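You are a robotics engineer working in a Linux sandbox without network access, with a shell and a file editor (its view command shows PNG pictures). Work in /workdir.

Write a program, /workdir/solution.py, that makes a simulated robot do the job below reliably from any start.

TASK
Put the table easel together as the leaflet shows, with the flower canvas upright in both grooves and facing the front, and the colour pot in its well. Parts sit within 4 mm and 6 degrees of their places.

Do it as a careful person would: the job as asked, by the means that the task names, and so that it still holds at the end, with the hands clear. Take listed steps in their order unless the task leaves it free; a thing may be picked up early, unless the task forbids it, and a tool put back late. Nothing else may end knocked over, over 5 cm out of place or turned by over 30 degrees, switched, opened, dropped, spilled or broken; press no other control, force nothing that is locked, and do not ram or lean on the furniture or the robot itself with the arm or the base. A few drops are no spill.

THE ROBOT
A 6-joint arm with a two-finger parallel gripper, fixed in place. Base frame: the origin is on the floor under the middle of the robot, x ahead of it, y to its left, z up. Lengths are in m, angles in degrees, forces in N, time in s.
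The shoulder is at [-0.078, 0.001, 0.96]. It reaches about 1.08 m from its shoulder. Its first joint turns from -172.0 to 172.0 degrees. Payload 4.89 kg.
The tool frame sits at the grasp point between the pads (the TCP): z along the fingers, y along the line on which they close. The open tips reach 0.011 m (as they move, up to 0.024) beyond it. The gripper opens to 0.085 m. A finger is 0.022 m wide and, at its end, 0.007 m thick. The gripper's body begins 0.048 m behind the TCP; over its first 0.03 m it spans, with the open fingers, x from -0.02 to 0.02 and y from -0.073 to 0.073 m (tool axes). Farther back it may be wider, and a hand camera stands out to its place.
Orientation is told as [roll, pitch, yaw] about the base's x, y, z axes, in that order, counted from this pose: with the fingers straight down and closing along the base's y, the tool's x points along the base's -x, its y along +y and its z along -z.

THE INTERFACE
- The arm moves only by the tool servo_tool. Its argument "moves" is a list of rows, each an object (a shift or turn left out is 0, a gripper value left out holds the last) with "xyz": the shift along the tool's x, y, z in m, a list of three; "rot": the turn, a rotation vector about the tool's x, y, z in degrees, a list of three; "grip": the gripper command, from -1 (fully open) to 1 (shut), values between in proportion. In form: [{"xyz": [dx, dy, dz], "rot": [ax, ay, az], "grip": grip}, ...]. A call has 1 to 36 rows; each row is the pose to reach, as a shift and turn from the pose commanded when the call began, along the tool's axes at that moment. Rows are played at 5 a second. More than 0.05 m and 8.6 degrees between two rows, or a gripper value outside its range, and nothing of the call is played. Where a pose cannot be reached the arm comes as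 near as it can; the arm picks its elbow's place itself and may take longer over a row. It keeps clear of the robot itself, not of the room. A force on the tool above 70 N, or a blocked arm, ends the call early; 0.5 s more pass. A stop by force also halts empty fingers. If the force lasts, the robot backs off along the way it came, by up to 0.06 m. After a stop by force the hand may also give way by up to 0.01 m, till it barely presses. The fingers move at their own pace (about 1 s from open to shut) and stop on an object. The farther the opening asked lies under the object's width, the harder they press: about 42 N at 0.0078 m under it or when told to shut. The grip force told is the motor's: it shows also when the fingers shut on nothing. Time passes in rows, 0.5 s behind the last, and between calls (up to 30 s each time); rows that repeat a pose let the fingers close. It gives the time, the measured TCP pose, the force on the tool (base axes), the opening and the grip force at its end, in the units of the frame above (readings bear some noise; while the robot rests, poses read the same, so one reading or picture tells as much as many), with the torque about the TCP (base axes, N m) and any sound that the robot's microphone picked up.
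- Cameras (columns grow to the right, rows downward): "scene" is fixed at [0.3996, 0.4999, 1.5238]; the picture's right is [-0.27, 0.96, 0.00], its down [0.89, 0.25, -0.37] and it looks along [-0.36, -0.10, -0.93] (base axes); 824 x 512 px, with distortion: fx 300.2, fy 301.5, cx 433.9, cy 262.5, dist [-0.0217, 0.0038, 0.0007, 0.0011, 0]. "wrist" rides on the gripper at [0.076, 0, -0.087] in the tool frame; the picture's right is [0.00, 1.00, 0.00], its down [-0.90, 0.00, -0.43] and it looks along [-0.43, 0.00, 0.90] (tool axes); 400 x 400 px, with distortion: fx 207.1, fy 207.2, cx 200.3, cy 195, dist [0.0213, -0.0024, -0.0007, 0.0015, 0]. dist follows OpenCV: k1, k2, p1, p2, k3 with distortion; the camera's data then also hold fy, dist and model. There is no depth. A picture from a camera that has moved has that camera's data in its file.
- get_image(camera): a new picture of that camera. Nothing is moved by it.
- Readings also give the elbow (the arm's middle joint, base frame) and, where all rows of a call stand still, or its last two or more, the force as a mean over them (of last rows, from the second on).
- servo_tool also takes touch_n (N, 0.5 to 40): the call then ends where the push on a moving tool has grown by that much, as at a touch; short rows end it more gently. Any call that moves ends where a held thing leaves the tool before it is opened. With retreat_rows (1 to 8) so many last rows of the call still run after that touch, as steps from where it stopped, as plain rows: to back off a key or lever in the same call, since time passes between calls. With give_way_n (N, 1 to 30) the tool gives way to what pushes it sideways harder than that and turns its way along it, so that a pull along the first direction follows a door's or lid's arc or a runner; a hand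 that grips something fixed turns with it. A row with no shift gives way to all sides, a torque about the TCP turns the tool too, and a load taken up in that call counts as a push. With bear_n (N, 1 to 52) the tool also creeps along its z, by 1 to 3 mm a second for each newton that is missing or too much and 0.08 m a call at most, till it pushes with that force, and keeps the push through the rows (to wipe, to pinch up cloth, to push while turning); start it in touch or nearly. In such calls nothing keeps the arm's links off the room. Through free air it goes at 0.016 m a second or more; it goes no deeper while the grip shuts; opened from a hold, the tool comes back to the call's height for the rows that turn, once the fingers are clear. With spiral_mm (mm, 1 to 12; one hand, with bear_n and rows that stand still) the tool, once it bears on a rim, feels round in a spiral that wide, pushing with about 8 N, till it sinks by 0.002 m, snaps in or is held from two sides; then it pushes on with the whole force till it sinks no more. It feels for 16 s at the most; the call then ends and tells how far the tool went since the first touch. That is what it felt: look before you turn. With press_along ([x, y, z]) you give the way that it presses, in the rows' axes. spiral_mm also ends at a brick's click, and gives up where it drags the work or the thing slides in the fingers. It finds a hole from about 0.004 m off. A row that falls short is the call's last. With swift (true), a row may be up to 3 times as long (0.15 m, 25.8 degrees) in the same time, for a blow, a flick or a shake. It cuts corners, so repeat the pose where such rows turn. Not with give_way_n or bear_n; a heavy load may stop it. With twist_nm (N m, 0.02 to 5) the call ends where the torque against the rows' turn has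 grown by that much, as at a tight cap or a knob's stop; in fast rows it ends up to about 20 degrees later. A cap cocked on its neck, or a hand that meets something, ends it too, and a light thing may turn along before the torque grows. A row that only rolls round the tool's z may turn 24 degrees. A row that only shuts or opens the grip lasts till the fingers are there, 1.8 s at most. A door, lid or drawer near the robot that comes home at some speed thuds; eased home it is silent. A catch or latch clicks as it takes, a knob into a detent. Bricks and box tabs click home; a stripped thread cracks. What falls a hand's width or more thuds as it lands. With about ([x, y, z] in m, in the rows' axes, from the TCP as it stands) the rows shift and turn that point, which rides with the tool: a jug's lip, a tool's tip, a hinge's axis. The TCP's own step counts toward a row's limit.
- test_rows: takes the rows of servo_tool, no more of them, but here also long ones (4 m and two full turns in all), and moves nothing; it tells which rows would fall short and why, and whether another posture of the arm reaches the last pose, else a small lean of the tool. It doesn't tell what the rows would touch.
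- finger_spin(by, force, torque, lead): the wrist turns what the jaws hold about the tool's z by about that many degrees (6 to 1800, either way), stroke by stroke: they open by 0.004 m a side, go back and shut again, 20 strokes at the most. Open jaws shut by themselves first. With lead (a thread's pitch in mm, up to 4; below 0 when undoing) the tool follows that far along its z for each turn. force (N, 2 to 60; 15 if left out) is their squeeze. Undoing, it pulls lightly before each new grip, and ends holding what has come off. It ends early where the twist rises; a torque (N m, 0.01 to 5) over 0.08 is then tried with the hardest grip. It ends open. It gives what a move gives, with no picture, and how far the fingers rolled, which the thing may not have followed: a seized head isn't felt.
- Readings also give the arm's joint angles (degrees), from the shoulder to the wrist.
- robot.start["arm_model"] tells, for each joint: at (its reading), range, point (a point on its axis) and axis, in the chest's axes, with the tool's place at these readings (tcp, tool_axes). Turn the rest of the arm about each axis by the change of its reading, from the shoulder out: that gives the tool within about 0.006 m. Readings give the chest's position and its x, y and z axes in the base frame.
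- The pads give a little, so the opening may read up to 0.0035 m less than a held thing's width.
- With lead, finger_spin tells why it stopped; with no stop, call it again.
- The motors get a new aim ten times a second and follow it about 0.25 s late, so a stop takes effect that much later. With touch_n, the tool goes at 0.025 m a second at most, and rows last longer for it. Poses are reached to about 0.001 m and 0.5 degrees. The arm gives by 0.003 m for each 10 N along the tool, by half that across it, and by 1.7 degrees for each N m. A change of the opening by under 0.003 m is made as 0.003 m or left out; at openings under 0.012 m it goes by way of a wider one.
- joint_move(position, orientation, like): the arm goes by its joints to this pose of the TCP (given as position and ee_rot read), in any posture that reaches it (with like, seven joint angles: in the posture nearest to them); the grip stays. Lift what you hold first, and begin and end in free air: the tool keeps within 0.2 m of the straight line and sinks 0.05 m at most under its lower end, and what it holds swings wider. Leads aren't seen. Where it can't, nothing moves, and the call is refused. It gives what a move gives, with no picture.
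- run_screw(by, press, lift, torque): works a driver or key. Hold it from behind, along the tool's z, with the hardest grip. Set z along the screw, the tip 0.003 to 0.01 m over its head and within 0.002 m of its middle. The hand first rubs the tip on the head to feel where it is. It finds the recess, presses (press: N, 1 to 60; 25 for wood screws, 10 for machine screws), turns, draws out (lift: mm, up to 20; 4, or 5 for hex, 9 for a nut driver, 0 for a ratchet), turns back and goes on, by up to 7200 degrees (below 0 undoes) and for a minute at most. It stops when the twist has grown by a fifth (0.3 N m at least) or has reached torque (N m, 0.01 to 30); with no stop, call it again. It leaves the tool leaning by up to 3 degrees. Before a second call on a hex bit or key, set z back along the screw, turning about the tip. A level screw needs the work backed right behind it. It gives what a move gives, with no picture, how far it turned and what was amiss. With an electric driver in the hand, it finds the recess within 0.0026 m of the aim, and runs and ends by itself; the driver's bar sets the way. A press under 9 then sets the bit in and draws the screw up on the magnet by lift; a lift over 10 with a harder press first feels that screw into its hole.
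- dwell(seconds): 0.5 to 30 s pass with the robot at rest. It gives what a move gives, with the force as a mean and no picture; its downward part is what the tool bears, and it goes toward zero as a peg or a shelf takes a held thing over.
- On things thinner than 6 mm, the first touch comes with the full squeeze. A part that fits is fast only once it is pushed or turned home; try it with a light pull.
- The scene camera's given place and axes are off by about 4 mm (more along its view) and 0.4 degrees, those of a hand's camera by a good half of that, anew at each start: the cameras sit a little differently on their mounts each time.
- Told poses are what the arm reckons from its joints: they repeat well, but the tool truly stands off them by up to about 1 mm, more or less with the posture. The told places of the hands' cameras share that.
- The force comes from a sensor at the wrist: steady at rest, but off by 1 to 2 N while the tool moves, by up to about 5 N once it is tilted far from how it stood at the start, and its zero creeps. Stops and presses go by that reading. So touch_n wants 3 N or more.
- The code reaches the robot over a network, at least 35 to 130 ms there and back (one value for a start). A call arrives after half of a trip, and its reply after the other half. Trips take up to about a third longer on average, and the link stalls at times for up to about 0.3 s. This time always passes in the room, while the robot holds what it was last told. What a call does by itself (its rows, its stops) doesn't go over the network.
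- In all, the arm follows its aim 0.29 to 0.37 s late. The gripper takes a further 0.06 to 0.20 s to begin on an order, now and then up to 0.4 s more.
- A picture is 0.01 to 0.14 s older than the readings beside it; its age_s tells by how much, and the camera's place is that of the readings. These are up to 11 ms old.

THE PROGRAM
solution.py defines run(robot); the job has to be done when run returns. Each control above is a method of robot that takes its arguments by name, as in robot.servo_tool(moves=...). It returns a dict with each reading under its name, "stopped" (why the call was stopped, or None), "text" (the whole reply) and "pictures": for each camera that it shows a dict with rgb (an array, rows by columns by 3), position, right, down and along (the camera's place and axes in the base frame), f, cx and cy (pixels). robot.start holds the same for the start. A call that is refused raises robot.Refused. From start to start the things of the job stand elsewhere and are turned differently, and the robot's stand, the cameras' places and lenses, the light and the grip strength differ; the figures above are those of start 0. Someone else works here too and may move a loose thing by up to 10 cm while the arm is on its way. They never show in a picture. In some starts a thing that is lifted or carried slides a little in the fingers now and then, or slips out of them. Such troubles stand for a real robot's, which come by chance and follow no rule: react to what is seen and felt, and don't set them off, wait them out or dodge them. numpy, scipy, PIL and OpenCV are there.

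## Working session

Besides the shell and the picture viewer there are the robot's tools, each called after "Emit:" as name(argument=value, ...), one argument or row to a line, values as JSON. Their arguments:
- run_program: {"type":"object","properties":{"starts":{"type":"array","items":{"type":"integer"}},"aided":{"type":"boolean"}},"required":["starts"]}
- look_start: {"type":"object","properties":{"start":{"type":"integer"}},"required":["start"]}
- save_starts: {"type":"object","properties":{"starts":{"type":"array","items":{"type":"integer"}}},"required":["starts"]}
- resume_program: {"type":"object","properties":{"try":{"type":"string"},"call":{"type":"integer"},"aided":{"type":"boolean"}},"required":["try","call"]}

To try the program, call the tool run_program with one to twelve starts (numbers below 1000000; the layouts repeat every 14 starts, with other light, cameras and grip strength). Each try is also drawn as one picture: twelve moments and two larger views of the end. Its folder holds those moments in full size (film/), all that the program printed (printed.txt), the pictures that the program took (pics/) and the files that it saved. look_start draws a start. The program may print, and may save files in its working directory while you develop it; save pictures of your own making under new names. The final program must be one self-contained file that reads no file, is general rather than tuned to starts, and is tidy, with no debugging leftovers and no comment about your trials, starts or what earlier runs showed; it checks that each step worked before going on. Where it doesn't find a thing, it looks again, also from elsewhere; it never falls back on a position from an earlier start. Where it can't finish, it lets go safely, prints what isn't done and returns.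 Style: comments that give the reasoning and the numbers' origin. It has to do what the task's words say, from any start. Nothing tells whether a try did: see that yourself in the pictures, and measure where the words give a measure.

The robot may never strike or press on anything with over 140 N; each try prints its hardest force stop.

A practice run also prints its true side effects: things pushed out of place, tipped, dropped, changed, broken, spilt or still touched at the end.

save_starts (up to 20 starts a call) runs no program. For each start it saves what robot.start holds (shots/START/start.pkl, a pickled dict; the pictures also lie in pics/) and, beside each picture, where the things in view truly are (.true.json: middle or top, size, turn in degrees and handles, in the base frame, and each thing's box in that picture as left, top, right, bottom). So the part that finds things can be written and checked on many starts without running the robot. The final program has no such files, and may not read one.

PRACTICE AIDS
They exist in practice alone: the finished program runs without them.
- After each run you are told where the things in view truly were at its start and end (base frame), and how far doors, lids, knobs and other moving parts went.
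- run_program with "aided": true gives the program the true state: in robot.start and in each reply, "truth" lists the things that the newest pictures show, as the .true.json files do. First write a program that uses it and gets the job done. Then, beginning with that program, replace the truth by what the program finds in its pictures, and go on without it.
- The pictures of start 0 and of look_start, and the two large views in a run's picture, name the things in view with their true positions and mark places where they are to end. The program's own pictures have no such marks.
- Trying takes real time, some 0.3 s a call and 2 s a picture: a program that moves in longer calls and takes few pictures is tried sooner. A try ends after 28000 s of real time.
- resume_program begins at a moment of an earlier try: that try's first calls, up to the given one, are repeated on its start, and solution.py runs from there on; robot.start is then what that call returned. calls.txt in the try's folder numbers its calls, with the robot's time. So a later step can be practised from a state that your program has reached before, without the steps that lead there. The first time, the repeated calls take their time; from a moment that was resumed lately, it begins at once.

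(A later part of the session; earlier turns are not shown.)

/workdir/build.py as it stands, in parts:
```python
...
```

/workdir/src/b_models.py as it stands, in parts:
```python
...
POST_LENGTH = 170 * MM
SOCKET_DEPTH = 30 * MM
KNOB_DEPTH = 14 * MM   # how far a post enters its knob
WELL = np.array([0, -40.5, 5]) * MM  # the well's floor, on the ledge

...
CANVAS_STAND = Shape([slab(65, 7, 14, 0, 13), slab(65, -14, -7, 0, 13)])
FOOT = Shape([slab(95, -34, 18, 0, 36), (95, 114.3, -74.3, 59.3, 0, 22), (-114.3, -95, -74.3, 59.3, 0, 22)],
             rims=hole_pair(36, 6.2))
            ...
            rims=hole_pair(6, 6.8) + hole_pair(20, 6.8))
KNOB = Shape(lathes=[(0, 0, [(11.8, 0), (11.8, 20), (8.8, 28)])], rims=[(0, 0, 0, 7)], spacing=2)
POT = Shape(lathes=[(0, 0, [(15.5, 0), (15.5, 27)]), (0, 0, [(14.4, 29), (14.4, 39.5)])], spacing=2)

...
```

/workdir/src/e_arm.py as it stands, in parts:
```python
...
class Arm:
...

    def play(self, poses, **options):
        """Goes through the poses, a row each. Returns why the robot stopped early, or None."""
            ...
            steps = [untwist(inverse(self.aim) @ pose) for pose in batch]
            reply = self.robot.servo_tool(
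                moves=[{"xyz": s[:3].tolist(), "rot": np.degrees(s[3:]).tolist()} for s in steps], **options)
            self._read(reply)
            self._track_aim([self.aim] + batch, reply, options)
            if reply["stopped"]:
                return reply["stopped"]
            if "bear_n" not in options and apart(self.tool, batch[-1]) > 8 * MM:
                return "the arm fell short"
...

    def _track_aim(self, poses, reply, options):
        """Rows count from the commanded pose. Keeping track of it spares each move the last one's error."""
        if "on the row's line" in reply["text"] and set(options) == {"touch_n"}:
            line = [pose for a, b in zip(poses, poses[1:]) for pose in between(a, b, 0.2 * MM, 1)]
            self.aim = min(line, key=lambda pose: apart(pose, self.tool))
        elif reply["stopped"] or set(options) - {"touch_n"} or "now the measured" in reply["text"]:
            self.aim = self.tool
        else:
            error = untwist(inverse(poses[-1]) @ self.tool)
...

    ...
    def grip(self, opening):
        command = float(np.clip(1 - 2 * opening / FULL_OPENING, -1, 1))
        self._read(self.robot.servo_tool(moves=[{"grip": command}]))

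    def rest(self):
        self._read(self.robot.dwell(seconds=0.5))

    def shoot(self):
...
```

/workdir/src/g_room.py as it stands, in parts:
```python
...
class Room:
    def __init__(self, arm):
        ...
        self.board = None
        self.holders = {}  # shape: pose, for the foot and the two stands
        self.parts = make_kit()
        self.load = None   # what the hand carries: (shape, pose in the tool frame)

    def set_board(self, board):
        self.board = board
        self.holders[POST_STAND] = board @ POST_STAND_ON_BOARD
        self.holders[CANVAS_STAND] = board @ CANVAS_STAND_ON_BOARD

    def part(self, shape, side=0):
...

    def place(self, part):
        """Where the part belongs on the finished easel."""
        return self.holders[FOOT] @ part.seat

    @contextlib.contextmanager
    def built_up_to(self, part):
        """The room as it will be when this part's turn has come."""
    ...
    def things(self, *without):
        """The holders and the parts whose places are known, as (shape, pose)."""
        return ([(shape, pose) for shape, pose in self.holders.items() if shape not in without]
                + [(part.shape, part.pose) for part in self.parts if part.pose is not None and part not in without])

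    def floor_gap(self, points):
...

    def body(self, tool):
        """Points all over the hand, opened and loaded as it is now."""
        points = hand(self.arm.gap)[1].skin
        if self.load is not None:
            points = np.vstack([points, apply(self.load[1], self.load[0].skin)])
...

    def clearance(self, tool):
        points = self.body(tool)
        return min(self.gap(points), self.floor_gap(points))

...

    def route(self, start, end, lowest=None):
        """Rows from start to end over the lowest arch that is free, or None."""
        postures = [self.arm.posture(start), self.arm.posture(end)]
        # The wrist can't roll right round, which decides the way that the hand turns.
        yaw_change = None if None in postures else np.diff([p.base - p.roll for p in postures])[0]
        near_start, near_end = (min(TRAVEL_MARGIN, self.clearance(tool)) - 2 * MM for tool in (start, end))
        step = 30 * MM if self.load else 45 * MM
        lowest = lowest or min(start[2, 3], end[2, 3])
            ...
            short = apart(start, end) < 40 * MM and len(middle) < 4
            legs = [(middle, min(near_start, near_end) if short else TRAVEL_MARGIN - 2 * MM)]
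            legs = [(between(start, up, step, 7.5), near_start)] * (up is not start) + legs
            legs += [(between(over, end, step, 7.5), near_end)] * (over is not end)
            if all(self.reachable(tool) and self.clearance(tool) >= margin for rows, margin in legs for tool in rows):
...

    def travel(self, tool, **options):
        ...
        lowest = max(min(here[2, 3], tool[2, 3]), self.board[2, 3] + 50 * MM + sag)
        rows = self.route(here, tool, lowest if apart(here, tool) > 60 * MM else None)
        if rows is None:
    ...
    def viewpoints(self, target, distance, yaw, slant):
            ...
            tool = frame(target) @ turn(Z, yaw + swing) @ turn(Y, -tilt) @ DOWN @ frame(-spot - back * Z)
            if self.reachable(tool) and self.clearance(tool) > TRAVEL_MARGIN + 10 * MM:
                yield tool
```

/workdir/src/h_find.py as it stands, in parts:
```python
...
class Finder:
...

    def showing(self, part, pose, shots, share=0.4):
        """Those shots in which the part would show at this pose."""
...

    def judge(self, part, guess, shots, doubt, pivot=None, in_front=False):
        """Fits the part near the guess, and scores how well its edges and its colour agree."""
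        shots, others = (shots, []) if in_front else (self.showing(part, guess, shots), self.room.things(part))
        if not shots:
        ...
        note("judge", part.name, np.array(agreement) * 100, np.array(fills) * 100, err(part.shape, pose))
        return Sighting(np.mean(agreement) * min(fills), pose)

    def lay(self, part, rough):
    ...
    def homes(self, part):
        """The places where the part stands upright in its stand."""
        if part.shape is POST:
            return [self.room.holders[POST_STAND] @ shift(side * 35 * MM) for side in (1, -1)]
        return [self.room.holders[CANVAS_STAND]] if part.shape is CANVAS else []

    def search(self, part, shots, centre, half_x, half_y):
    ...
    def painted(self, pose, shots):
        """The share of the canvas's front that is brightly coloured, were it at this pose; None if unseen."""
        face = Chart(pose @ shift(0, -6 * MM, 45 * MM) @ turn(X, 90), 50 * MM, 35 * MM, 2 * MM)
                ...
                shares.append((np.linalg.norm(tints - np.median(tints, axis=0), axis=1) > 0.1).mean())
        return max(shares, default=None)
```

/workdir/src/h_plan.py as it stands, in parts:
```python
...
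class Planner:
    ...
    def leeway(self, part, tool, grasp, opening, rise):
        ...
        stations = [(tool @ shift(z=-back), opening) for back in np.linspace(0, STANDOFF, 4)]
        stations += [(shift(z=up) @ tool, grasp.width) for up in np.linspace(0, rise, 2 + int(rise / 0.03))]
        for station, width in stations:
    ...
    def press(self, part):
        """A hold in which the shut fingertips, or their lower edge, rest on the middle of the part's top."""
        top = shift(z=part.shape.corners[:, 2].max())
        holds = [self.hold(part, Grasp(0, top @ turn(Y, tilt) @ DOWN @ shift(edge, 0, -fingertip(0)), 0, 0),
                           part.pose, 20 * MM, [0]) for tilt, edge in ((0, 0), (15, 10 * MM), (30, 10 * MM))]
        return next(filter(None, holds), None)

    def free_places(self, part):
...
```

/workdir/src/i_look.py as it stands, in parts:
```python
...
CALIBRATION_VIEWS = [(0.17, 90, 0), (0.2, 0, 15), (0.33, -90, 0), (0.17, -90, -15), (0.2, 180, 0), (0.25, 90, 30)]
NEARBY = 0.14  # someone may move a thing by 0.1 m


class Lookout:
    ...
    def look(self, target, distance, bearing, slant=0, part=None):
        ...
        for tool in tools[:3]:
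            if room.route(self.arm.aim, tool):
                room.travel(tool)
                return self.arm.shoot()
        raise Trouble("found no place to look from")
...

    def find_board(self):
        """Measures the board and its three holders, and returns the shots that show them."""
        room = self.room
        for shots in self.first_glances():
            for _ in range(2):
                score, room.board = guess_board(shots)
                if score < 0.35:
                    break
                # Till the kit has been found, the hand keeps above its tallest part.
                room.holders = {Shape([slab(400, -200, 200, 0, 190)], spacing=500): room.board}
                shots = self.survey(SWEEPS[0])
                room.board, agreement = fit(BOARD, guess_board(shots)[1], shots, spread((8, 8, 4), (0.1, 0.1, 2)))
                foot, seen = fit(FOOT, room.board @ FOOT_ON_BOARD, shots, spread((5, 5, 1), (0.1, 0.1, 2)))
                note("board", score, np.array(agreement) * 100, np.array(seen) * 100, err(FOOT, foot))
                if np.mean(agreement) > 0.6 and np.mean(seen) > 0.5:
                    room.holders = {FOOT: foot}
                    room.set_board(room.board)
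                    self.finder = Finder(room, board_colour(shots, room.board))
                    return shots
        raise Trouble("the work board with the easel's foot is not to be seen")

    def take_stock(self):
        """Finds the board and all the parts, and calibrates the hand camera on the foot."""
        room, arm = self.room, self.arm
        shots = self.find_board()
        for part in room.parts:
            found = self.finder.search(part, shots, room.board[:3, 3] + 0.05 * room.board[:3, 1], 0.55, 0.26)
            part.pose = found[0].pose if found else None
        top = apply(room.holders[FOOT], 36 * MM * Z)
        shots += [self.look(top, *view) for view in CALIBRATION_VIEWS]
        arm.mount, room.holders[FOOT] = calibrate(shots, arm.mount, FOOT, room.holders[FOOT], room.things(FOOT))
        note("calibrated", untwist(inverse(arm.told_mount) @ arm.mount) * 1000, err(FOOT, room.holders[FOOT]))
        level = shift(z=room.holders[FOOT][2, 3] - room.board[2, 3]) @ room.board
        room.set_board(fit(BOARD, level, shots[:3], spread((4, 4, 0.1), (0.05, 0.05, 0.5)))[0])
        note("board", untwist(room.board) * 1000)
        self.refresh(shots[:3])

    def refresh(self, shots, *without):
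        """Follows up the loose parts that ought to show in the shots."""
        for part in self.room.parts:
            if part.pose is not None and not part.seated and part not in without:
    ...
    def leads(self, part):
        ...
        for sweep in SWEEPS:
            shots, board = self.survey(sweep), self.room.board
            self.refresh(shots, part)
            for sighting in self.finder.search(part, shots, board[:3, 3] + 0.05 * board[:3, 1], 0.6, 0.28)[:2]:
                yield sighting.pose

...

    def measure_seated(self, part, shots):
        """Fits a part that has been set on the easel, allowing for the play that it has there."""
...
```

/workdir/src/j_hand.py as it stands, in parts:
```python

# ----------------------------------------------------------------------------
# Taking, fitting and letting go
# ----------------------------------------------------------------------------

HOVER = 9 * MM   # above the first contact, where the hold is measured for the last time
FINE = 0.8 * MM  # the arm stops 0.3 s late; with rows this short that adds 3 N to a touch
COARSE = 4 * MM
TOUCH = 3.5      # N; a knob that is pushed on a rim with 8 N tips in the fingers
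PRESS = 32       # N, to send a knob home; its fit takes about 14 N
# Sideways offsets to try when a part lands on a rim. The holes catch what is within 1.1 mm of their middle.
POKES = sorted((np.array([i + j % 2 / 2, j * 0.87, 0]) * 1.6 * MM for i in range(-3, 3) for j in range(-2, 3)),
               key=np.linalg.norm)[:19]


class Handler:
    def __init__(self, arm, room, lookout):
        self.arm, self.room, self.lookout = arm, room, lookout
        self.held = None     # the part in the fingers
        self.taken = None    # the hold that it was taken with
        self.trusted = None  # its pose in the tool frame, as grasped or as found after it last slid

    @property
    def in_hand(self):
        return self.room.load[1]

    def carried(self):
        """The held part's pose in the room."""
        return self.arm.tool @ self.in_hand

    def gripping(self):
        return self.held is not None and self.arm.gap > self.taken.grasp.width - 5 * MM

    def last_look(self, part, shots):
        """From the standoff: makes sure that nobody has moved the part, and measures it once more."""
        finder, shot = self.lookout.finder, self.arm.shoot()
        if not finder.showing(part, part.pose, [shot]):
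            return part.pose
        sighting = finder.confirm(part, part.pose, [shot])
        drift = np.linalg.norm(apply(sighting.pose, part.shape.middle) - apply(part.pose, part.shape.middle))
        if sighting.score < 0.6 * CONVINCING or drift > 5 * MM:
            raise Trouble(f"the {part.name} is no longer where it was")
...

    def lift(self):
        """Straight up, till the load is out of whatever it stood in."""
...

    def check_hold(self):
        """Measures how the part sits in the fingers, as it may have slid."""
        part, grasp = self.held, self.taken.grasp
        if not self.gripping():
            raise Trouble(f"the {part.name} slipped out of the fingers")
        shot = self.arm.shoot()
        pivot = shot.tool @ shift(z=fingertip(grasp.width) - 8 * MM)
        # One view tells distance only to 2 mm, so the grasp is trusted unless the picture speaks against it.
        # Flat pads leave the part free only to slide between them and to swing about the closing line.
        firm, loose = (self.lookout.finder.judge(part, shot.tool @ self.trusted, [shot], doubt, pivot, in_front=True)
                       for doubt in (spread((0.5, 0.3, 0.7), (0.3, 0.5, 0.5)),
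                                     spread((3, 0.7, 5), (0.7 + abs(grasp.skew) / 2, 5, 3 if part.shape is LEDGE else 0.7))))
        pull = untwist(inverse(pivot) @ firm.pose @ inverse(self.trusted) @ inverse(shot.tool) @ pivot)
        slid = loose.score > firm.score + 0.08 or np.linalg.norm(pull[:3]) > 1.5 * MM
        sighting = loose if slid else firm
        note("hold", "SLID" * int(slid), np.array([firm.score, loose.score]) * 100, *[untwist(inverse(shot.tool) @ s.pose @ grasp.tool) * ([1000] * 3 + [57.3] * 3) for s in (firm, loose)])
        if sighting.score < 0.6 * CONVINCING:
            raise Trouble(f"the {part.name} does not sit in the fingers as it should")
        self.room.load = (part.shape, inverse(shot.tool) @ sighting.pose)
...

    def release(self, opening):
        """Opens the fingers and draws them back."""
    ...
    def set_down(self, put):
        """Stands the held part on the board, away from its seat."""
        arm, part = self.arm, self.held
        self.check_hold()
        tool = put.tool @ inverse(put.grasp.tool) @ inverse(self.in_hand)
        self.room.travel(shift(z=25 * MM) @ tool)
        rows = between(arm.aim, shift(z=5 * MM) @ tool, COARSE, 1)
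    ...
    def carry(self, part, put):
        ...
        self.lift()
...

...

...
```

```bash
cd /workdir && cp -r src tmp/src_v1 && python3 - <<'E'
import re
def sub(f,a,b,n=1):
    s=open('src/'+f).read()
    assert s.count(a)>=1,(f,a)
    if n: assert s.count(a)==n,(f,a,s.count(a))
    open('src/'+f,'w').write(s.replace(a,b))
# models
sub('b_models.py',"slab(95, -34, 18, 0, 36)","slab(95, -33.7, 18, 4, 36)")
sub('b_models.py',"[(11.8, 0), (11.8, 20), (8.8, 28)]","[(11.7, 0), (11.7, 20), (8.9, 26.3)]")
sub('b_models.py',"[(15.5, 0), (15.5, 27)]), (0, 0, [(14.4, 29), (14.4, 39.5)])","[(15.6, 0), (15.6, 23.3)]), (0, 0, [(14.4, 29), (14.4, 39)])")
sub('b_models.py',"KNOB_DEPTH = 14 * MM   # how far a post enters its knob\n","")
# arm
sub('e_arm.py','''            reply = self.robot.servo_tool(
                moves=[{"xyz": s[:3].tolist(), "rot": np.degrees(s[3:]).tolist()} for s in steps], **options)
            self._read(reply)
''','''            reply = self._servo([{"xyz": s[:3].tolist(), "rot": np.degrees(s[3:]).tolist()} for s in steps], **options)
''')
sub('e_arm.py','''            if "bear_n" not in options and apart''','''            if apart''')
sub('e_arm.py','''    def play(self, poses''','''    def _servo(self, moves, **options):
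        try:
            reply = self.robot.servo_tool(moves=moves, **options)
        except self.robot.Refused as refusal:
            raise Trouble(f"the robot refused a move ({refusal})") from refusal
        self._read(reply)
        return reply

    def play(self, poses''')
sub('e_arm.py','''self._track_aim([self.aim] + batch, reply, options)''','''self._track_aim([self.aim] + batch, reply)''')
sub('e_arm.py','''poses, reply, options):''','''poses, reply):''')
sub('e_arm.py','''in reply["text"] and set(options) == {"touch_n"}:
            line = [pose for a, b in zip(poses, poses[1:]) for pose in between(a, b, 0.2 * MM, 1)]
            self.aim = min(line, key''','''in reply["text"]:
            passed = [pose for a, b in zip(poses, poses[1:]) for pose in between(a, b, 0.2 * MM, 1)]
            self.aim = min(passed, key''')
sub('e_arm.py','''reply["stopped"] or set(options) - {"touch_n"} or "now''','''reply["stopped"] or "now''')
sub('e_arm.py','''        command = float(np.clip(1 - 2 * opening / FULL_OPENING, -1, 1))
        self._read(self.robot.servo_tool(moves=[{"grip": command}]))

    def rest(self):
        self._read(self.robot.dwell(seconds=0.5))
''','''        self._servo([{"grip": float(np.clip(1 - 2 * opening / FULL_OPENING, -1, 1))}])
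''')
# room
sub('g_room.py','''        self.holders = {}  # shape: pose, for the foot and the two stands
        self.parts = make_kit()
        self.load = None   # what''','''        self.fixtures = {}  # shape: pose
        self.foot = Part("foot", FOOT, "beech", [Z], 1, [], np.eye(4), 0)
        self.parts = make_kit()
        self.load = None  # what''')
sub('g_room.py','''        self.holders[POST_STAND] = board @ POST_STAND_ON_BOARD
        self.holders[CANVAS_STAND] = board @ CANVAS_STAND_ON_BOARD
''','''        self.fixtures = {POST_STAND: board @ POST_STAND_ON_BOARD, CANVAS_STAND: board @ CANVAS_STAND_ON_BOARD}
''')
sub('g_room.py','''        """The holders and the parts whose places are known, as (shape, pose)."""
        return ([(shape, pose) for shape, pose in self.holders.items() if shape not in without]
                + [(part.shape, part.pose) for part in self.parts if part.pose is not None and part not in without])
''','''        """The fixtures and the parts whose places are known, as (shape, pose)."""
        return list(self.fixtures.items()) + [(part.shape, part.pose) for part in [self.foot] + self.parts
                                              if part.pose is not None and part not in without]
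''')
sub('g_room.py','self.holders[FOOT]','self.foot.pose')
sub('g_room.py','''    def body(self, tool):
        """Points all over the hand, opened and loaded as it is now."""
        points = hand(self.arm.gap)[1].skin
''','''    def body(self, tool, opening=None):
        """Points all over the hand and its load."""
        points = hand(opening or self.arm.gap)[1].skin
''')
sub('g_room.py','''    def clearance(self, tool):
        points = self.body(tool)
''','''    def clearance(self, tool, opening=None):
        points = self.body(tool, opening)
''')
sub('g_room.py','''    def route(self, start, end, lowest=None):
        """Rows from start to end over the lowest arch that is free, or None."""
''','''    def route(self, start, end, lowest=None, tight=1 * MM):
        """Rows from start to end over the lowest arch that is free, or None.

        The straight way down to the end needs only the tight margin, as does the way up from the start.
        """
''')
sub('g_room.py','''        near_start, near_end = (min(TRAVEL_MARGIN, self.clearance(tool)) - 2 * MM for tool in (start, end))
''','''        near_start = min(1 * MM, self.clearance(start) - 1 * MM)
''')
sub('g_room.py','''            legs = [(middle, min(near_start, near_end) if short else TRAVEL_MARGIN - 2 * MM)]
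''','''            margin = min([TRAVEL_MARGIN] + [self.clearance(tool) for tool in (start, end) if short])
            legs = [(middle, margin - 2 * MM)]
''')
sub('g_room.py','''step, 7.5), near_end)]''','''step, 7.5), tight)]''')
sub('g_room.py','''self.clearance(tool) > TRAVEL_MARGIN + 10 * MM''','''self.clearance(tool, FULL_OPENING) > TRAVEL_MARGIN + 10 * MM''')
# finder
sub('h_find.py','''        """The places where the part stands upright in its stand."""
        if part.shape is POST:
            return [self.room.holders[POST_STAND] @ shift(side * 35 * MM) for side in (1, -1)]
        return [self.room.holders[CANVAS_STAND]] if part.shape is CANVAS else []
''','''        """The places that the board is laid out to give the part, which are worth a look first."""
        places = {FOOT: [FOOT_ON_BOARD], CANVAS: [CANVAS_STAND_ON_BOARD],
                  POST: [POST_STAND_ON_BOARD @ shift(side * 35 * MM) for side in (1, -1)]}
        return [self.room.board @ place for place in places.get(part.shape, [])]
''')
# planner
sub('h_plan.py','''        stations += [(shift(z=up) @ tool, grasp.width)''','''        stations += [(shift(z=up) @ stations[-1][0], opening) for up in (0.03, 0.06, 0.09) if lean(tool) > 5]
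        stations += [(shift(z=up) @ tool, grasp.width)''')
sub('h_plan.py','''        """A hold in which the shut fingertips, or their lower edge, rest on the middle of the part's top."""
        top = shift(z=part.shape.corners[:, 2].max())
        holds = [self.hold(part, Grasp(0, top @ turn(Y, tilt) @ DOWN @ shift(edge, 0, -fingertip(0)), 0, 0),
                           part.pose, 20 * MM, [0]) for tilt, edge in ((0, 0), (15, 10 * MM), (30, 10 * MM))]
        return next(filter(None, holds), None)
''','''        """A tool pose in which the shut fingertips, or their lower edge, rest on the knob's top once it is home."""
        top = frame(np.r_[part.pose[:2, 3], self.room.place(part)[2, 3] + KNOB_HEIGHT])
        for tilt, edge in ((0, 0), (15, 10 * MM), (30, 10 * MM)):
            hold = self.hold(part, Grasp(0, turn(Y, tilt) @ DOWN @ shift(edge, 0, -fingertip(0)), 0, 0), top, 0.03, [0])
            if hold:
                return hold.tool
        raise Trouble(f"the {part.name}'s top is out of reach")

    def regrip(self, part):
        """The best hold on a part that sits on the easel."""
        best, limit = None, np.inf
        for grasp in part.grasps:
            hold = not grasp.skew and self.hold(part, grasp, part.pose, 0, (14 * MM, 8 * MM), limit - grasp.cost)
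            if hold:
                best, limit = hold, grasp.cost + hold.cost
        return best
''')
sub('b_models.py',"SOCKET_DEPTH = 30 * MM\n","SOCKET_DEPTH = 30 * MM\nKNOB_HEIGHT = 27 * MM  # to the touch\n")
E
python3 - <<'E'
s=open('/workdir/src/i_look.py').read()
a=s.index('    def find_board(self):'); b=s.index('    def refresh(')
s=s[:a]+'''    def find_board(self):
        """Measures the board, and returns the shots that show it."""
        room = self.room
        for shots in self.first_glances():
            for _ in range(2):
                score, room.board = guess_board(shots)
                if score < 0.35:
                    break
                # Till the kit has been found, the hand keeps above its tallest part.
                room.fixtures = {Shape([slab(400, -200, 200, 0, 190)], spacing=500): room.board}
                shots = self.survey(SWEEPS[0])
                room.board, agreement = fit(BOARD, guess_board(shots)[1], shots, spread((8, 8, 4), (0.1, 0.1, 2)))
                note("board", score, np.array(agreement) * 100)
                if np.mean(agreement) > 0.6:
                    room.set_board(room.board)
                    self.finder = Finder(room, board_colour(shots, room.board))
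                    return shots
        raise Trouble("the work board is not to be seen")

    def search_table(self, part, shots):
        return self.finder.search(part, shots, apply(self.room.board, [0, 0.05, 0]), 0.6, 0.28)

    def take_stock(self):
        """Finds the board and the parts, and calibrates the hand camera on the foot."""
        room, arm, foot = self.room, self.arm, self.room.foot
        overview = self.find_board()
        for shots in itertools.chain([overview], map(self.survey, SWEEPS[1:])):
            for part in [foot] + room.parts:
                found = part.pose is None and self.search_table(part, shots)
                if found:
                    part.pose = found[0].pose
            if all(part.pose is not None for part in [foot] + room.parts):
                break
        if foot.pose is None:
            raise Trouble("the easel's foot is not to be found")
        shots = overview + [self.look(apply(foot.pose, 36 * MM * Z), *view) for view in CALIBRATION_VIEWS]
        arm.mount, foot.pose = calibrate(shots, arm.mount, FOOT, foot.pose, room.things(foot))
        note("calibrated", untwist(inverse(arm.told_mount) @ arm.mount) * 1000, err(FOOT, foot.pose))
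        level = shift(z=foot.pose[2, 3] - room.board[2, 3]) @ room.board
        room.set_board(fit(BOARD, level, overview, spread((4, 4, 0.1), (0.05, 0.05, 0.5)))[0])
        note("board", untwist(room.board) * 1000)
        self.refresh(overview)

'''+s[b:]
s=s.replace('''            if room.route(self.arm.aim, tool):
                room.travel(tool)
''','''            if room.route(self.arm.aim, tool, tight=10 * MM):
                room.travel(tool)
                if self.arm.gap < FULL_OPENING - 3 * MM:  # open fingers hide the least
                    self.arm.grip(FULL_OPENING)
''')
s=s.replace('''            shots, board = self.survey(sweep), self.room.board
            self.refresh(shots, part)
            for sighting in self.finder.search(part, shots, board[:3, 3] + 0.05 * board[:3, 1], 0.6, 0.28)[:2]:
''','''            shots = self.survey(sweep)
            self.refresh(shots, part)
            for sighting in self.search_table(part, shots)[:2]:
''')
a=s.index('    def measure_seated(')
s=s[:a]+'''    def face_canvas(self, shots):
        """Settles which side of the canvas is its front, by the paint on it."""
        canvas = self.room.part(CANVAS)
        for flip in (None, 0, 180):
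            if flip is not None:
                bearing = heading(canvas.pose) + flip + 90 - heading(self.room.board)
                shots = shots + [self.look(apply(canvas.pose, CANVAS.middle), 0.22, bearing, 30)]
            sides = [canvas.pose, canvas.pose @ turn(Z, 180)]
            paint = [self.finder.painted(pose, shots) for pose in sides]
            note("paint", paint)
            if max(paint) > PAINTED:
                canvas.pose = sides[np.argmax(paint)]
                return
        raise Trouble("the canvas shows no flowers on either side")

    def measure_seated(self, part, shots):
        """Fits a part that has been set on the easel, allowing for the play that it has there."""
        room, place = self.room, self.room.place(part)
        if part.shape is POST:
            # It rocks about the middle of its socket.
            pivot = upended(place @ shift(z=SOCKET_DEPTH / 2), part.pose[:3, 2])
            return self.finder.judge(part, pivot @ shift(z=-SOCKET_DEPTH / 2), shots,
                                     spread((0.3, 0.3, 0.7), (1, 1, 0.01)), pivot)
        guess = upended(shift(z=place[2, 3] - part.pose[2, 3]) @ part.pose, Z)
        doubt = spread((2, 1.5, 3), (3, 3, 0.01) if part.spins > 2 else (0.5, 0.5, 1.5))  # round parts may sit cocked
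        if part.shape is CANVAS and room.part(BAR).seated:
            doubt = spread((0.7, 0.7, 0.2), 0.3)  # it is shut in, and only its side edges show
        return self.finder.judge(part, guess, shots, doubt, frame(apply(guess, part.shape.middle), place[:3, :3]))

    def inspect(self):
        """Measures the easel from two sides. A part that two such looks don't show there counts as loose again."""
        room, foot = self.room, self.room.foot
        unseen = [part for part in room.parts if part.seated]
        for bearings in ((55, 125), (35, 145), (75, 105)):
            facing = heading(inverse(room.board) @ foot.pose)
            shots = [self.look(apply(foot.pose, 0.11 * Z), 0.26, facing + bearing, 45) for bearing in bearings]
            sighting = self.finder.judge(foot, foot.pose, shots, spread((2, 2, 0.05), (0.01, 0.01, 0.7)))
            found = sighting if sighting.score > 0.6 * CONVINCING else self.nearby(foot, shots)
            if found is None:
                continue
            moved, foot.pose = found.pose @ inverse(foot.pose), found.pose
            for part in room.parts:
                if part.seated:
                    part.pose = moved @ part.pose
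            if found is sighting:
                for part in list(unseen):
                    seen = self.measure_seated(part, shots)
                    if seen.score > 0.6 * CONVINCING:
                        part.pose = seen.pose
                        unseen.remove(part)
                        note("misfit", part.name, "%.2f" % room.misfit(part), (inverse(room.place(part)) @ part.pose @ frame(part.shape.middle))[:3, 3] * 1000 - part.shape.middle * 1000)
                if not unseen:
                    return shots
        if found is None:
            raise Trouble("the easel is no longer to be seen")
        for part in unseen:
            part.pose, part.seated = None, False
        return shots
'''
s=s.replace('''NEARBY = 0.14  # someone may move a thing by 0.1 m
''','''NEARBY = 0.14   # someone may move a thing by 0.1 m
PAINTED = 0.06  # the flowers cover over a tenth of the canvas's front
''')
s=s.replace("A part that two such looks don't show","A part that three such looks don't show")
open('/workdir/src/i_look.py','w').write(s)

s=open('/workdir/src/h_find.py').read()
s=s.replace("were it at this pose; None if unseen.","were it at this pose; 0 if unseen.").replace("max(shares, default=None)","max(shares, default=0.0)")
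open('/workdir/src/h_find.py','w').write(s)

s=open('/workdir/src/g_room.py').read()
s=s.replace('''    @contextlib.contextmanager
''','''    def correction(self, part):
        """The least move that takes the part from where it is to its place."""
        place, step = self.place(part), 360 / part.spins if part.spins <= 2 else 1e-3
        return place @ turn(Z, step * round(heading(inverse(place) @ part.pose) / step)) @ inverse(part.pose)

    def misfit(self, part):
        """How far a part is off its place, as a share of the 4 mm and 6 degrees that the task allows."""
        move, middle = self.correction(part), apply(part.pose, part.shape.middle)
        turned = np.degrees(np.linalg.norm(untwist(move)[3:]))
        return max(np.linalg.norm(apply(move, middle) - middle) / (4 * MM), turned / 6)

    @contextlib.contextmanager
''')
open('/workdir/src/g_room.py','w').write(s)

s=open('/workdir/src/j_hand.py').read()
s=s.replace("self.room.holders[FOOT]","self.room.foot.pose")
s=s.replace('''PRESS = 32       # N, to send a knob home; its fit takes about 14 N
''','''# A knob's fit takes 14 N or more. Arm and fingers give 0.5 mm a newton: these overtravels press with 30 and 38 N.
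OVERTRAVELS = (15 * MM, 19 * MM)
''')
s=s.replace('''        self.held = None     # the part in the fingers
        self.taken = None    # the hold that it was taken with
        self.trusted = None  # its pose in the tool frame, as grasped or as found after it last slid
''','''        self.held = None   # the part in the fingers
        self.taken = None  # the hold that it was taken with
        self.looked = None  # the pose in the tool frame that one picture gave it before it could slide
''')
a=s.index('    def last_look('); b=s.index('    def lift(')
s=s[:a]+'''    def last_look(self, part):
        """Makes sure that nobody has moved the part since it was measured, and returns the shot."""
        finder, shot = self.lookout.finder, self.arm.shoot()
        if not part.seated and finder.showing(part, part.pose, [shot], 0.25):
            sighting = finder.judge(part, part.pose, [shot], spread((3, 3, 0.7), (1, 1, 3)), share=0.25)
            drift = np.linalg.norm(apply(sighting.pose, part.shape.middle) - apply(part.pose, part.shape.middle))
            if sighting.score < 0.6 * CONVINCING or drift > 5 * MM:
                raise Trouble(f"the {part.name} is no longer where it was")
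        return shot

    def grasp(self, part, hold, shots=()):
        """Takes hold of the part. With the shots that it was measured in, it is measured anew on the way in."""
        arm, room, tool = self.arm, self.room, hold.tool
        arm.grip(hold.opening)
        room.travel(tool @ shift(z=-STANDOFF))
        if shots:
            pose = self.lookout.finder.confirm(part, part.pose, shots + [self.last_look(part)]).pose
            tool, part.pose = pose @ inverse(part.pose) @ tool, pose
            arm.glide(tool @ shift(z=-STANDOFF), COARSE)
        if arm.creep(tool, 5) and apart(arm.tool, tool) > 2 * MM:
            raise Trouble(f"the fingers met something on their way to the {part.name}")
        self.last_look(part)
        arm.grip(0)
        # The pads give, and a skewed hand spans the part's edges.
        if not -3.5 * MM < arm.gap - hold.grasp.width < (7 if hold.grasp.skew else 2.5) * MM:
            arm.grip(hold.opening)
            raise Trouble(f"the fingers did not get the {part.name}")
        # Closing centres the part between the pads, but does not make up for where the hand fell short.
        room.load = (part.shape, frame(apply(inverse(arm.tool), tool[:3, 3]) * [1, 0, 1]) @ inverse(hold.grasp.tool))
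        self.held, self.taken, part.pose = part, hold._replace(tool=arm.tool), None

    def sight(self, shot, guess, doubt):
        """Fits the held part, in the tool frame."""
        pivot = shot.tool @ shift(z=fingertip(self.taken.grasp.width) - 8 * MM)
        sighting = self.lookout.finder.judge(self.held, shot.tool @ guess, [shot], doubt, pivot, in_front=True)
        return Sighting(sighting.score, inverse(shot.tool) @ sighting.pose)

    def sight_loosely(self, shot, guess):
        """Flat pads leave a part free only to slide between them and to swing about the closing line."""
        rock = 0.7 + abs(self.taken.grasp.skew) / 2
        return self.sight(shot, guess, spread((3, 0.7, 5), (rock, 5, 3 if self.held.shape is LEDGE else 0.7)))

    def pick_up(self, part, hold, shots):
        """Grasps the part, notes how it looks between the fingers while it still stands, and lifts it."""
        self.grasp(part, hold, shots)
        shot = self.arm.shoot()
        note("truth", err(part.shape, shot.tool @ self.in_hand))
        self.room.load = (part.shape, self.sight(shot, self.in_hand, spread((0.5, 0.3, 0.5), (0.3, 0.5, 0.5))).pose)
        self.looked = self.sight_loosely(shot, self.in_hand).pose
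        self.lift()
        self.check_hold()

'''+s[b:]
a=s.index('    def check_hold('); b=s.index('    def release(')
s=s[:a]+'''    def check_hold(self):
        """Finds out whether the part has slid in the fingers, and if so, how it sits now."""
        part = self.held
        if not self.gripping():
            raise Trouble(f"the {part.name} slipped out of the fingers")
        shot = self.arm.shoot()
        sighting = self.sight_loosely(shot, self.looked)
        # One view tells distance only to 2 mm. So what counts is whether the edges have moved in the picture.
        change = sighting.pose @ inverse(self.looked)
        edges = Edges(shot, part.shape, shot.tool @ self.looked, [], 1.5)
        moved = np.percentile(np.abs(edges.jacobian(shot.tool) @ untwist(change)), 90) if len(edges.points) else 0
        note("hold", "SLID" * int(moved > 1.2), "%.1f px score %.2f" % (moved, sighting.score), untwist(inverse(self.looked) @ sighting.pose) * ([1000] * 3 + [57.3] * 3), err(part.shape, shot.tool @ self.in_hand))
        if sighting.score < 0.6 * CONVINCING:
            raise Trouble(f"the {part.name} does not sit in the fingers as it should")
        if moved > 1.2:
            self.room.load, self.looked = (part.shape, change @ self.in_hand), sighting.pose

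'''+s[b:]
s=s.replace('''        arm, part = self.arm, self.held
        self.check_hold()
        tool = put.tool @ inverse(put.grasp.tool) @ inverse(self.in_hand)
        self.room.travel(shift(z=25 * MM) @ tool)
''','''        arm, part, spot = self.arm, self.held, put.tool @ inverse(put.grasp.tool)
        self.room.travel(shift(z=25 * MM) @ spot @ inverse(self.in_hand))
        self.check_hold()
        tool = spot @ inverse(self.in_hand)
''')
s=s.replace('''        self.lift()
        self.check_hold()
        hover =''','''        hover =''')
s=s.replace('''(part.entry - 2.5 * MM if''','''(part.entry - 2.2 * MM if''')
a=s.index('    def press_home('); b=s.index('    def recover(')
s=s[:a]+'''    def press_home(self, home):
        """Presses a knob down from its top, as it would slide in the fingers before it is home."""
        arm = self.arm
        arm.grip(0)
        self.room.travel(shift(z=22 * MM) @ home)
        for overtravel in OVERTRAVELS + (None,):
            touched = arm.creep(shift(z=-5 * MM) @ home, TOUCH, 1.5 * MM)
            height = arm.tool[2, 3] - home[2, 3]
            note("pressed", height * 1000, touched)
            if not touched or height < 1.5 * MM or overtravel is None:
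                break
            # The arm sags outward under the load. Coming back along the same line takes the knob back with it.
            bottom = shift(z=-overtravel) @ home
            arm.play(between(arm.aim, bottom, 2 * MM, 1) + [bottom] * 3
                     + between(bottom, shift(z=height + 2 * MM) @ home, COARSE, 1), touch_n=40)
        arm.glide(shift(z=35 * MM) @ home, 10 * MM)

    def straighten(self, part, hold):
        """Grips a part that sits off its place on the easel, and eases it there."""
        move = self.room.correction(part)
        self.grasp(part, hold)
        self.arm.creep(move @ hold.tool, 6, FINE)
        self.release(hold.opening)

'''+s[b:]
s=s.replace('''        if self.gripping():
            with contextlib''','''        if self.gripping() and self.held.seated:
            self.release(self.taken.opening)
        elif self.gripping():
            with contextlib''')
open('/workdir/src/j_hand.py','w').write(s)

s=open('/workdir/src/h_find.py').read()
s=s.replace("pivot=None, in_front=False):","pivot=None, in_front=False, share=0.4):").replace("shots, others = (shots, []) if in_front else (self.showing(part, guess, shots), self.room.things(part))","shots = shots if in_front else self.showing(part, guess, shots, share)\n        others = [] if in_front else self.room.things(part)")
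open('/workdir/src/h_find.py','w').write(s)

open('/workdir/src/k_job.py','w').write('''

# ----------------------------------------------------------------------------
# The job
# ----------------------------------------------------------------------------

MOUNTINGS = 6    # attempts at each part
CORRECTIONS = 2  # for each part that sits off its place
GOOD_FIT = 0.65  # of the task's tolerance; the rest is kept for what the measuring may be off by


class Job:
    def __init__(self, robot):
        self.arm = Arm(robot)
        self.room = Room(self.arm)
        self.lookout = Lookout(self.arm, self.room)
        self.planner = Planner(self.room)
        self.handler = Handler(self.arm, self.room, self.lookout)

    def mount(self, part):
        """Takes the part to its seat, by way of a free spot on the board if one grasp can't do it."""
        handler = self.handler
        for _ in range(3):
            shots = self.lookout.locate(part)
            if part.shape is CANVAS:
                self.lookout.face_canvas(shots)
            transfer = self.planner.direct(part, part.pose)
            if transfer:
                note("direct", transfer.cost, lean(transfer.take.tool), lean(transfer.put.tool))
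                handler.pick_up(part, transfer.take, shots)
                handler.carry(part, transfer.put)
                handler.insert(part, transfer.put)
                if part.shape is KNOB:
                    handler.press_home(self.planner.press(part))
                return
            transfer = self.planner.stopover(part)
            if transfer is None:
                break
            note("stopover", transfer.cost, lean(transfer.take.tool), lean(transfer.put.tool), transfer.take.grasp.skew)
            handler.pick_up(part, transfer.take, shots)
            handler.set_down(transfer.put)
        raise Trouble(f"no grasp gets the {part.name} to its seat")

    def correct(self, part):
        if part.shape is KNOB and part.pose[2, 3] - self.room.place(part)[2, 3] > 2 * MM:
            self.handler.press_home(self.planner.press(part))
            return
        hold = self.planner.regrip(part)
        if hold is None:
            raise Trouble(f"the {part.name} sits off its place, where the fingers can't get at it")
        self.handler.straighten(part, hold)

    def steps(self):
        """What to do next, as (action, part): the leaflet's order, with each part put right before the next."""
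        room, tried = self.room, collections.Counter()
        while True:
            todo = [(self.correct, part) if part.seated else (self.mount, part) for part in room.parts
                    if not part.seated or (room.misfit(part) > GOOD_FIT and tried[self.correct, part] < CORRECTIONS)]
            if not todo or tried[todo[0]] == MOUNTINGS:
                return
            tried[todo[0]] += 1
            yield todo[0]

    def assemble(self):
        self.lookout.take_stock()
        for action, part in self.steps():
            note("=====", action.__name__, part.name, part.side)
            try:
                action(part)
            except Trouble as trouble:
                print(f"Looking again: {trouble}.")
                self.handler.recover()
            shots = self.lookout.inspect()
        return shots

    def shortfalls(self, shots):
        """What the last look at the easel shows to be undone."""
        room = self.room
        for part in room.parts:
            if not part.seated:
                yield f"the {part.name} is not on the easel"
            elif room.misfit(part) > 1:
                yield f"the {part.name} sits off its place"
            elif part.shape is CANVAS and shots and self.lookout.finder.painted(part.pose, shots) < PAINTED:
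                yield "the flowers don't face the front"

    def run(self):
        shots = []
        try:
            shots = self.assemble()
        except Trouble as trouble:
            print(f"Giving up: {trouble}.")
        undone = list(self.shortfalls(shots))
        print(f"Not done: {'; '.join(undone)}." if undone else "The easel is together.")


def run(robot):
    Job(robot).run()
''')
E
grep -n "holders" src/*; python3 build.py dev
```

```text
1751 lines
```

```bash
cd /workdir && sed -i 's/room.holders\[FOOT\]/room.foot.pose/g' tmp/dev.py tmp/t19.py && cat > tmp/t24.py <<'E'
__name__='x';exec(open('tmp/t19.py').read())
for st in ST[1::3]+ST[13:14]+ST[-1:]:
    room,shots=load(st);lk=Lookout(None,room);f=lk.finder=Finder(room,st['white']);foot=room.foot
    s=f.judge(foot,foot.pose,shots,spread((2,2,.05),(.01,.01,.7)));foot.pose=s.pose
    out=st['run'][4:]+' foot %s %.2f |'%([round(sh.sees(apply(foot.pose,FOOT.core),room.things(foot)).mean(),2) for sh in shots],s.score)
    for p in room.parts:
        if p.seated:
            if p.shape is CANVAS: p.pose=room.place(p)
            m=lk.measure_seated(p,shots);p.pose=m.pose;out+=' %s %.2f/%.2f t%.1f'%(p.name[-4:],m.score,room.misfit(p),angle(p.pose[:3,2],Z))
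    print(out.replace('np.float64',''))
for run in ('015_start6','015_start0','015_start13','015_start2'):
    arm,room,S=room_from(run);room.foot.pose=None;f=Finder(room,board_colour(S[2:5],room.board))
    print([round(s.score,2) for s in f.search(room.foot,S[2:5],apply(room.board,[0,.05,0]),.6,.28)],end=' ')
    f.homes=lambda p:[];t0=time.time()
    print([(round(s.score,2),untwist(inverse(room.board)@s.pose)[[0,1,5]]*1000) for s in f.search(room.foot,S[2:5],apply(room.board,[0,.05,0]),.6,.28)],time.time()-t0)
E
python3 tmp/t24.py
```

```text
start2 foot [(0.9), (0.9)] 0.38 | post 0.76/0.21 t0.5 post 0.59/0.11 t0.2
start2 foot [(0.32), (0.37)] 0.00 | post 0.45/0.23 t0.6 post 0.39/0.07 t0.1 edge 0.85/0.17 t0.7 nvas 0.82/0.16 t0.0  bar 0.92/0.12 t0.0
start6 foot [(0.9), (0.91)] 0.44 | post 0.84/0.06 t0.1 post 0.66/0.14 t0.2
start6 foot [(0.34), (0.38)] 0.00 | post 0.56/0.12 t0.2 post 0.43/0.21 t0.5 edge 0.84/0.28 t0.5 nvas 0.78/0.06 t0.0  bar 0.85/0.22 t0.2
start6 foot [(0.34), (0.38)] 0.00 | post 0.68/0.41 t1.2 post 0.49/0.44 t1.3 edge 0.75/0.32 t0.6 nvas 0.80/0.17 t0.0  bar 0.92/0.88 t0.2 knob 0.81/0.56 t0.2 knob 0.81/0.80 t0.3  pot 0.62/0.54 t0.9
start0 foot [(0.34), (0.38)] 0.00 | post 0.86/0.13 t0.2 post 0.90/0.08 t0.1 edge 0.91/0.09 t0.5
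start0 foot [(0.34), (0.38)] 0.00 | post 0.57/0.08 t0.2 post 0.67/0.12 t0.3 edge 0.83/0.10 t0.5 nvas 0.85/0.10 t0.0  bar 0.91/0.42 t0.1 knob 0.87/0.09 t0.6
start13 foot [(0.92), (0.96)] 0.48 | post 0.88/0.08 t0.2
start13 foot [(0.34), (0.39)] 0.00 | post 0.79/0.09 t0.2 post 0.77/0.08 t0.2 edge 0.89/0.31 t0.5 nvas 0.56/0.32 t0.3
start13 foot [(0.34), (0.39)] 0.00 | post 0.91/0.14 t0.4 post 0.68/0.07 t0.2 edge 0.80/0.20 t0.6 nvas 0.53/0.23 t0.0  bar 0.83/0.37 t0.4 knob 0.85/0.21 t0.7 knob 0.83/0.18 t0.5
start6 foot [(0.34), (0.38)] 0.00 | post 0.68/0.41 t1.2 post 0.49/0.44 t1.3 edge 0.75/0.32 t0.6 nvas 0.80/0.17 t0.0  bar 0.92/0.88 t0.2 knob 0.81/0.56 t0.2 knob 0.81/0.80 t0.3  pot 0.62/0.54 t0.9
start13 foot [(0.34), (0.39)] 0.00 | post 0.90/0.21 t0.6 post 0.81/0.01 t0.1 edge 0.79/0.33 t0.5 nvas 0.58/0.31 t0.0  bar 0.89/0.46 t0.3 knob 0.83/0.27 t0.8 knob 0.83/0.13 t0.9  pot 0.60/0.21 t1.0
[] [] 1.254464864730835
[np.float64(0.44)] [] 1.3006129264831543
[np.float64(0.44)] [] 1.3011903762817383
[] [] 1.299727439880371
```

```bash
cd /workdir && python3 - <<'E'
s=open('/workdir/src/h_find.py').read()
s=s.replace("pivot=None, in_front=False, share=0.4):","pivot=None, in_front=False):").replace("self.showing(part, guess, shots, share)","self.showing(part, guess, shots)").replace("def showing(self, part, pose, shots, share=0.4)","def showing(self, part, pose, shots, share=0.25)")
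s=s.replace('''        return Sighting(np.mean(agreement) * min(fills), pose)
''','''        # The foot's top is so like the board in colour that only its edges tell.
        return Sighting(np.mean(agreement) * (0.7 if part.shape is FOOT else min(fills)), pose)
''')
open('/workdir/src/h_find.py','w').write(s)
s=open('/workdir/src/j_hand.py').read()
s=s.replace(", [shot], 0.25):",", [shot]):").replace(", share=0.25)",")")
open('/workdir/src/j_hand.py','w').write(s)
E
python3 tmp/t24.py | cut -c1-150 | sed -n '2p;4p;6p;12,20p'
```

```text
start2 foot [(0.32), (0.37)] 0.51 | post 0.47/0.17 t0.4 post 0.40/0.11 t0.2 edge 0.85/0.16 t0.7 nvas 0.82/0.07 t0.0  bar 0.92/0.22 t0.0
start6 foot [(0.34), (0.38)] 0.50 | post 0.57/0.12 t0.2 post 0.45/0.13 t0.1 edge 0.84/0.27 t0.5 nvas 0.79/0.11 t0.0  bar 0.85/0.38 t0.2
start0 foot [(0.34), (0.39)] 0.52 | post 0.87/0.10 t0.1 post 0.91/0.14 t0.3 edge 0.91/0.15 t0.5
start13 foot [(0.34), (0.4)] 0.56 | post 0.82/0.18 t0.5 post 0.81/0.03 t0.2 edge 0.79/0.34 t0.5 nvas 0.58/0.31 t0.0  bar 0.89/0.49 t0.3 knob 0.83/0.31
[np.float64(0.6)] [(np.float64(0.6), array([ 0.4, 59.7, -1.6]))] 1.3215019702911377
[np.float64(0.61)] [] 1.3322739601135254
[np.float64(0.61)] [] 1.308039903640747
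[np.float64(0.6)] [(np.float64(0.6), array([-0.1, 59.8, -0.5]))] 1.3349449634552002
```

```bash
cd /workdir && python3 build.py dev && python3 -m pyflakes solution.py 2>&1 | grep -v "'note'" | head
```

```text
1752 lines
python3.13: No module named pyflakes
```

Emit:
run_program(
  starts=[62,64,65,72],
  aided=true,
)

```text
start 62: the program ran to its end; ended at 519 s after 240 calls; force stops 0; side effects: none; picture: runs/016_start62/film.png
truly, at the start (base frame, m): easel post middle [0.305, 0.577, 0.834], turned 0.0 degrees; post knob middle [0.145, 0.469, 0.752], turned 100.0 degrees; easel post middle [0.235, 0.577, 0.834], turned 0.0 degrees; post knob middle [0.3, 0.467, 0.763], turned -169.0 degrees; easel ledge middle [0.263, 0.372, 0.759], turned 173.0 degrees; flower canvas middle [0.735, 0.552, 0.794], turned -90.0 degrees; clamp bar middle [0.695, 0.397, 0.759], turned 0.0 degrees; sealed colour pot middle [0.495, 0.397, 0.769], turned 0.0 degrees
truly, at the end (base frame, m): easel post middle [0.567, 0.547, 0.84], turned -30.0 degrees; post knob middle [0.423, 0.547, 0.925], turned -60.0 degrees; easel post middle [0.423, 0.547, 0.84], turned -15.0 degrees; post knob middle [0.568, 0.547, 0.925], turned -169.0 degrees; easel ledge middle [0.495, 0.522, 0.795], turned 0.0 degrees; flower canvas middle [0.495, 0.546, 0.844], turned 0.0 degrees; clamp bar middle [0.496, 0.546, 0.893], turned 0.0 degrees; sealed colour pot middle [0.496, 0.505, 0.81], turned 60.0 degrees; easel foot middle [0.495, 0.539, 0.767], turned 0.0 degrees; easel work board middle [0.495, 0.487, 0.759], turned 0.0 degrees; painting shirt middle [0.436, 0.835, 0.776], its own corners (two of the hem, then the upper outer ends) [[0.44, 0.756, 0.745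], [0.432, 0.828, 0.745], [0.534, 0.884, 0.745], [0.359, 0.78, 0.745]], the middle of its top edge [0.459, 0.919, 0.749], 21% lying open; washing tub middle [0.445, 0.832, 0.782], turned 0.0 degrees
truly, parts that move: white kit box right front ear turns from 90 (shut) to 0 (open) degrees: -0 at the start, -0 to -0 on the way, -0 at the end; white kit box right side turns from 90 (shut) to 0 (open) degrees: 0 at the start, 0 to 0 on the way, 0 at the end
The easel is together.

start 64: the program ran to its end; ended at 0 s after 2 calls; force stops 0; side effects: none; picture: runs/016_start64/film.png
truly, at the start (base frame, m): easel post middle [0.355, 0.577, 0.834], turned 0.0 degrees; post knob middle [0.182, 0.561, 0.754], turned 11.0 degrees; easel post middle [0.285, 0.577, 0.834], turned 0.0 degrees; post knob middle [0.468, 0.664, 0.752], turned -178.0 degrees; easel ledge middle [0.373, 0.368, 0.759], turned -159.0 degrees; flower canvas middle [0.785, 0.552, 0.794], turned -90.0 degrees; clamp bar middle [0.848, 0.417, 0.759], turned 28.0 degrees; sealed colour pot middle [0.527, 0.404, 0.769], turned 36.0 degrees; easel work board middle [0.545, 0.487, 0.759], turned 0.0 degrees; easel foot middle [0.545, 0.539, 0.767], turned 0.0 degrees
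truly, at the end (base frame, m): easel post middle [0.355, 0.577, 0.834], turned 0.0 degrees; post knob middle [0.182, 0.561, 0.754], turned 11.0 degrees; easel post middle [0.285, 0.577, 0.834], turned 0.0 degrees; post knob middle [0.468, 0.664, 0.752], turned -178.0 degrees; easel ledge middle [0.373, 0.368, 0.759], turned -159.0 degrees; flower canvas middle [0.785, 0.552, 0.794], turned -90.0 degrees; clamp bar middle [0.848, 0.417, 0.759], turned 28.0 degrees; sealed colour pot middle [0.527, 0.404, 0.769], turned 36.0 degrees; easel work board middle [0.545, 0.487, 0.759], turned 0.0 degrees; easel foot middle [0.545, 0.539, 0.767], turned 0.0 degrees
Giving up: found no place to look from.
Not done: the post is not on the easel; the post is not on the easel; the ledge is not on the easel; the canvas is not on the easel; the clamp bar is not on the easel; the knob is not on the easel; the knob is not on the easel; the colour pot is not on the easel.

start 65: the program ran to its end; ended at 750 s after 346 calls; force stops 0; side effects: none; picture: runs/016_start65/film.png
truly, at the start (base frame, m): easel post middle [0.405, 0.627, 0.834], turned 0.0 degrees; post knob middle [0.267, 0.521, 0.763], turned -18.0 degrees; easel post middle [0.335, 0.627, 0.834], turned 0.0 degrees; post knob middle [0.487, 0.708, 0.752], turned 7.0 degrees; easel ledge middle [0.395, 0.443, 0.759], turned 0.0 degrees; flower canvas middle [0.835, 0.602, 0.794], turned -90.0 degrees; clamp bar middle [0.795, 0.447, 0.759], turned 0.0 degrees; sealed colour pot middle [0.595, 0.447, 0.769], turned 0.0 degrees
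truly, at the end (base frame, m): easel post middle [0.668, 0.597, 0.84], turned -15.0 degrees; post knob middle [0.668, 0.597, 0.925], turned 23.0 degrees; easel post middle [0.524, 0.597, 0.84], turned -15.0 degrees; post knob middle [0.524, 0.598, 0.925], turned 93.0 degrees; easel ledge middle [0.595, 0.573, 0.795], turned 0.0 degrees; flower canvas middle [0.595, 0.597, 0.844], turned 0.0 degrees; clamp bar middle [0.597, 0.597, 0.893], turned 0.0 degrees; sealed colour pot middle [0.595, 0.556, 0.81], turned 60.0 degrees; easel foot middle [0.595, 0.589, 0.767], turned 0.0 degrees; easel work board middle [0.595, 0.537, 0.759], turned 0.0 degrees; painting shirt middle [0.536, 0.885, 0.776], its own corners (two of the hem, then the upper outer ends) [[0.54, 0.806, 0.745], [0.532, 0.878, 0.745], [0.634, 0.934, 0.745], [0.459, 0.83, 0.745]], the middle of its top edge [0.559, 0.969, 0.749], 21% lying open; washing tub middle [0.545, 0.882, 0.782], turned 0.0 degrees
Looking again: the ledge is no longer where it was.
Looking again: stopped in row 20: the held thing left the tool; the commanded pose is now the measured one.
Looking again: the knob did not come up.
The easel is together.

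start 72: the program ran to its end; ended at 840 s after 400 calls; force stops 0; side effects: none; picture: runs/016_start72/film.png
truly, at the start (base frame, m): easel post middle [0.255, 0.677, 0.834], turned 0.0 degrees; post knob middle [0.152, 0.73, 0.763], turned 147.0 degrees; easel post middle [0.185, 0.677, 0.834], turned 0.0 degrees; post knob middle [0.289, 0.76, 0.752], turned 174.0 degrees; easel ledge middle [0.245, 0.493, 0.759], turned 0.0 degrees; flower canvas middle [0.685, 0.652, 0.794], turned -90.0 degrees; clamp bar middle [0.785, 0.643, 0.757], turned 116.0 degrees; sealed colour pot middle [0.425, 0.482, 0.769], turned -77.0 degrees; easel work board middle [0.445, 0.587, 0.759], turned 0.0 degrees; easel foot middle [0.445, 0.639, 0.767], turned 0.0 degrees
truly, at the end (base frame, m): easel post middle [0.517, 0.647, 0.84], turned -15.0 degrees; post knob middle [0.516, 0.647, 0.925], turned 177.0 degrees; easel post middle [0.373, 0.647, 0.84], turned -15.0 degrees; post knob middle [0.373, 0.646, 0.925], turned 98.0 degrees; easel ledge middle [0.445, 0.622, 0.795], turned 0.0 degrees; flower canvas middle [0.445, 0.646, 0.844], turned 0.0 degrees; clamp bar middle [0.446, 0.647, 0.893], turned 180.0 degrees; sealed colour pot middle [0.445, 0.606, 0.81], turned -31.0 degrees; easel foot middle [0.445, 0.639, 0.767], turned 0.0 degrees; easel work board middle [0.445, 0.587, 0.759], turned 0.0 degrees; painting shirt middle [0.386, 0.935, 0.776], its own corners (two of the hem, then the upper outer ends) [[0.39, 0.856, 0.745], [0.382, 0.928, 0.745], [0.484, 0.984, 0.745], [0.309, 0.88, 0.745]], the middle of its top edge [0.409, 1.019, 0.749], 21% lying open; washing tub middle [0.395, 0.932, 0.782], turned 0.0 degrees
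Looking again: the post would not go into its seat.
Looking again: the canvas is no longer where it was.
Looking again: the canvas is no longer where it was.
The easel is together.
```

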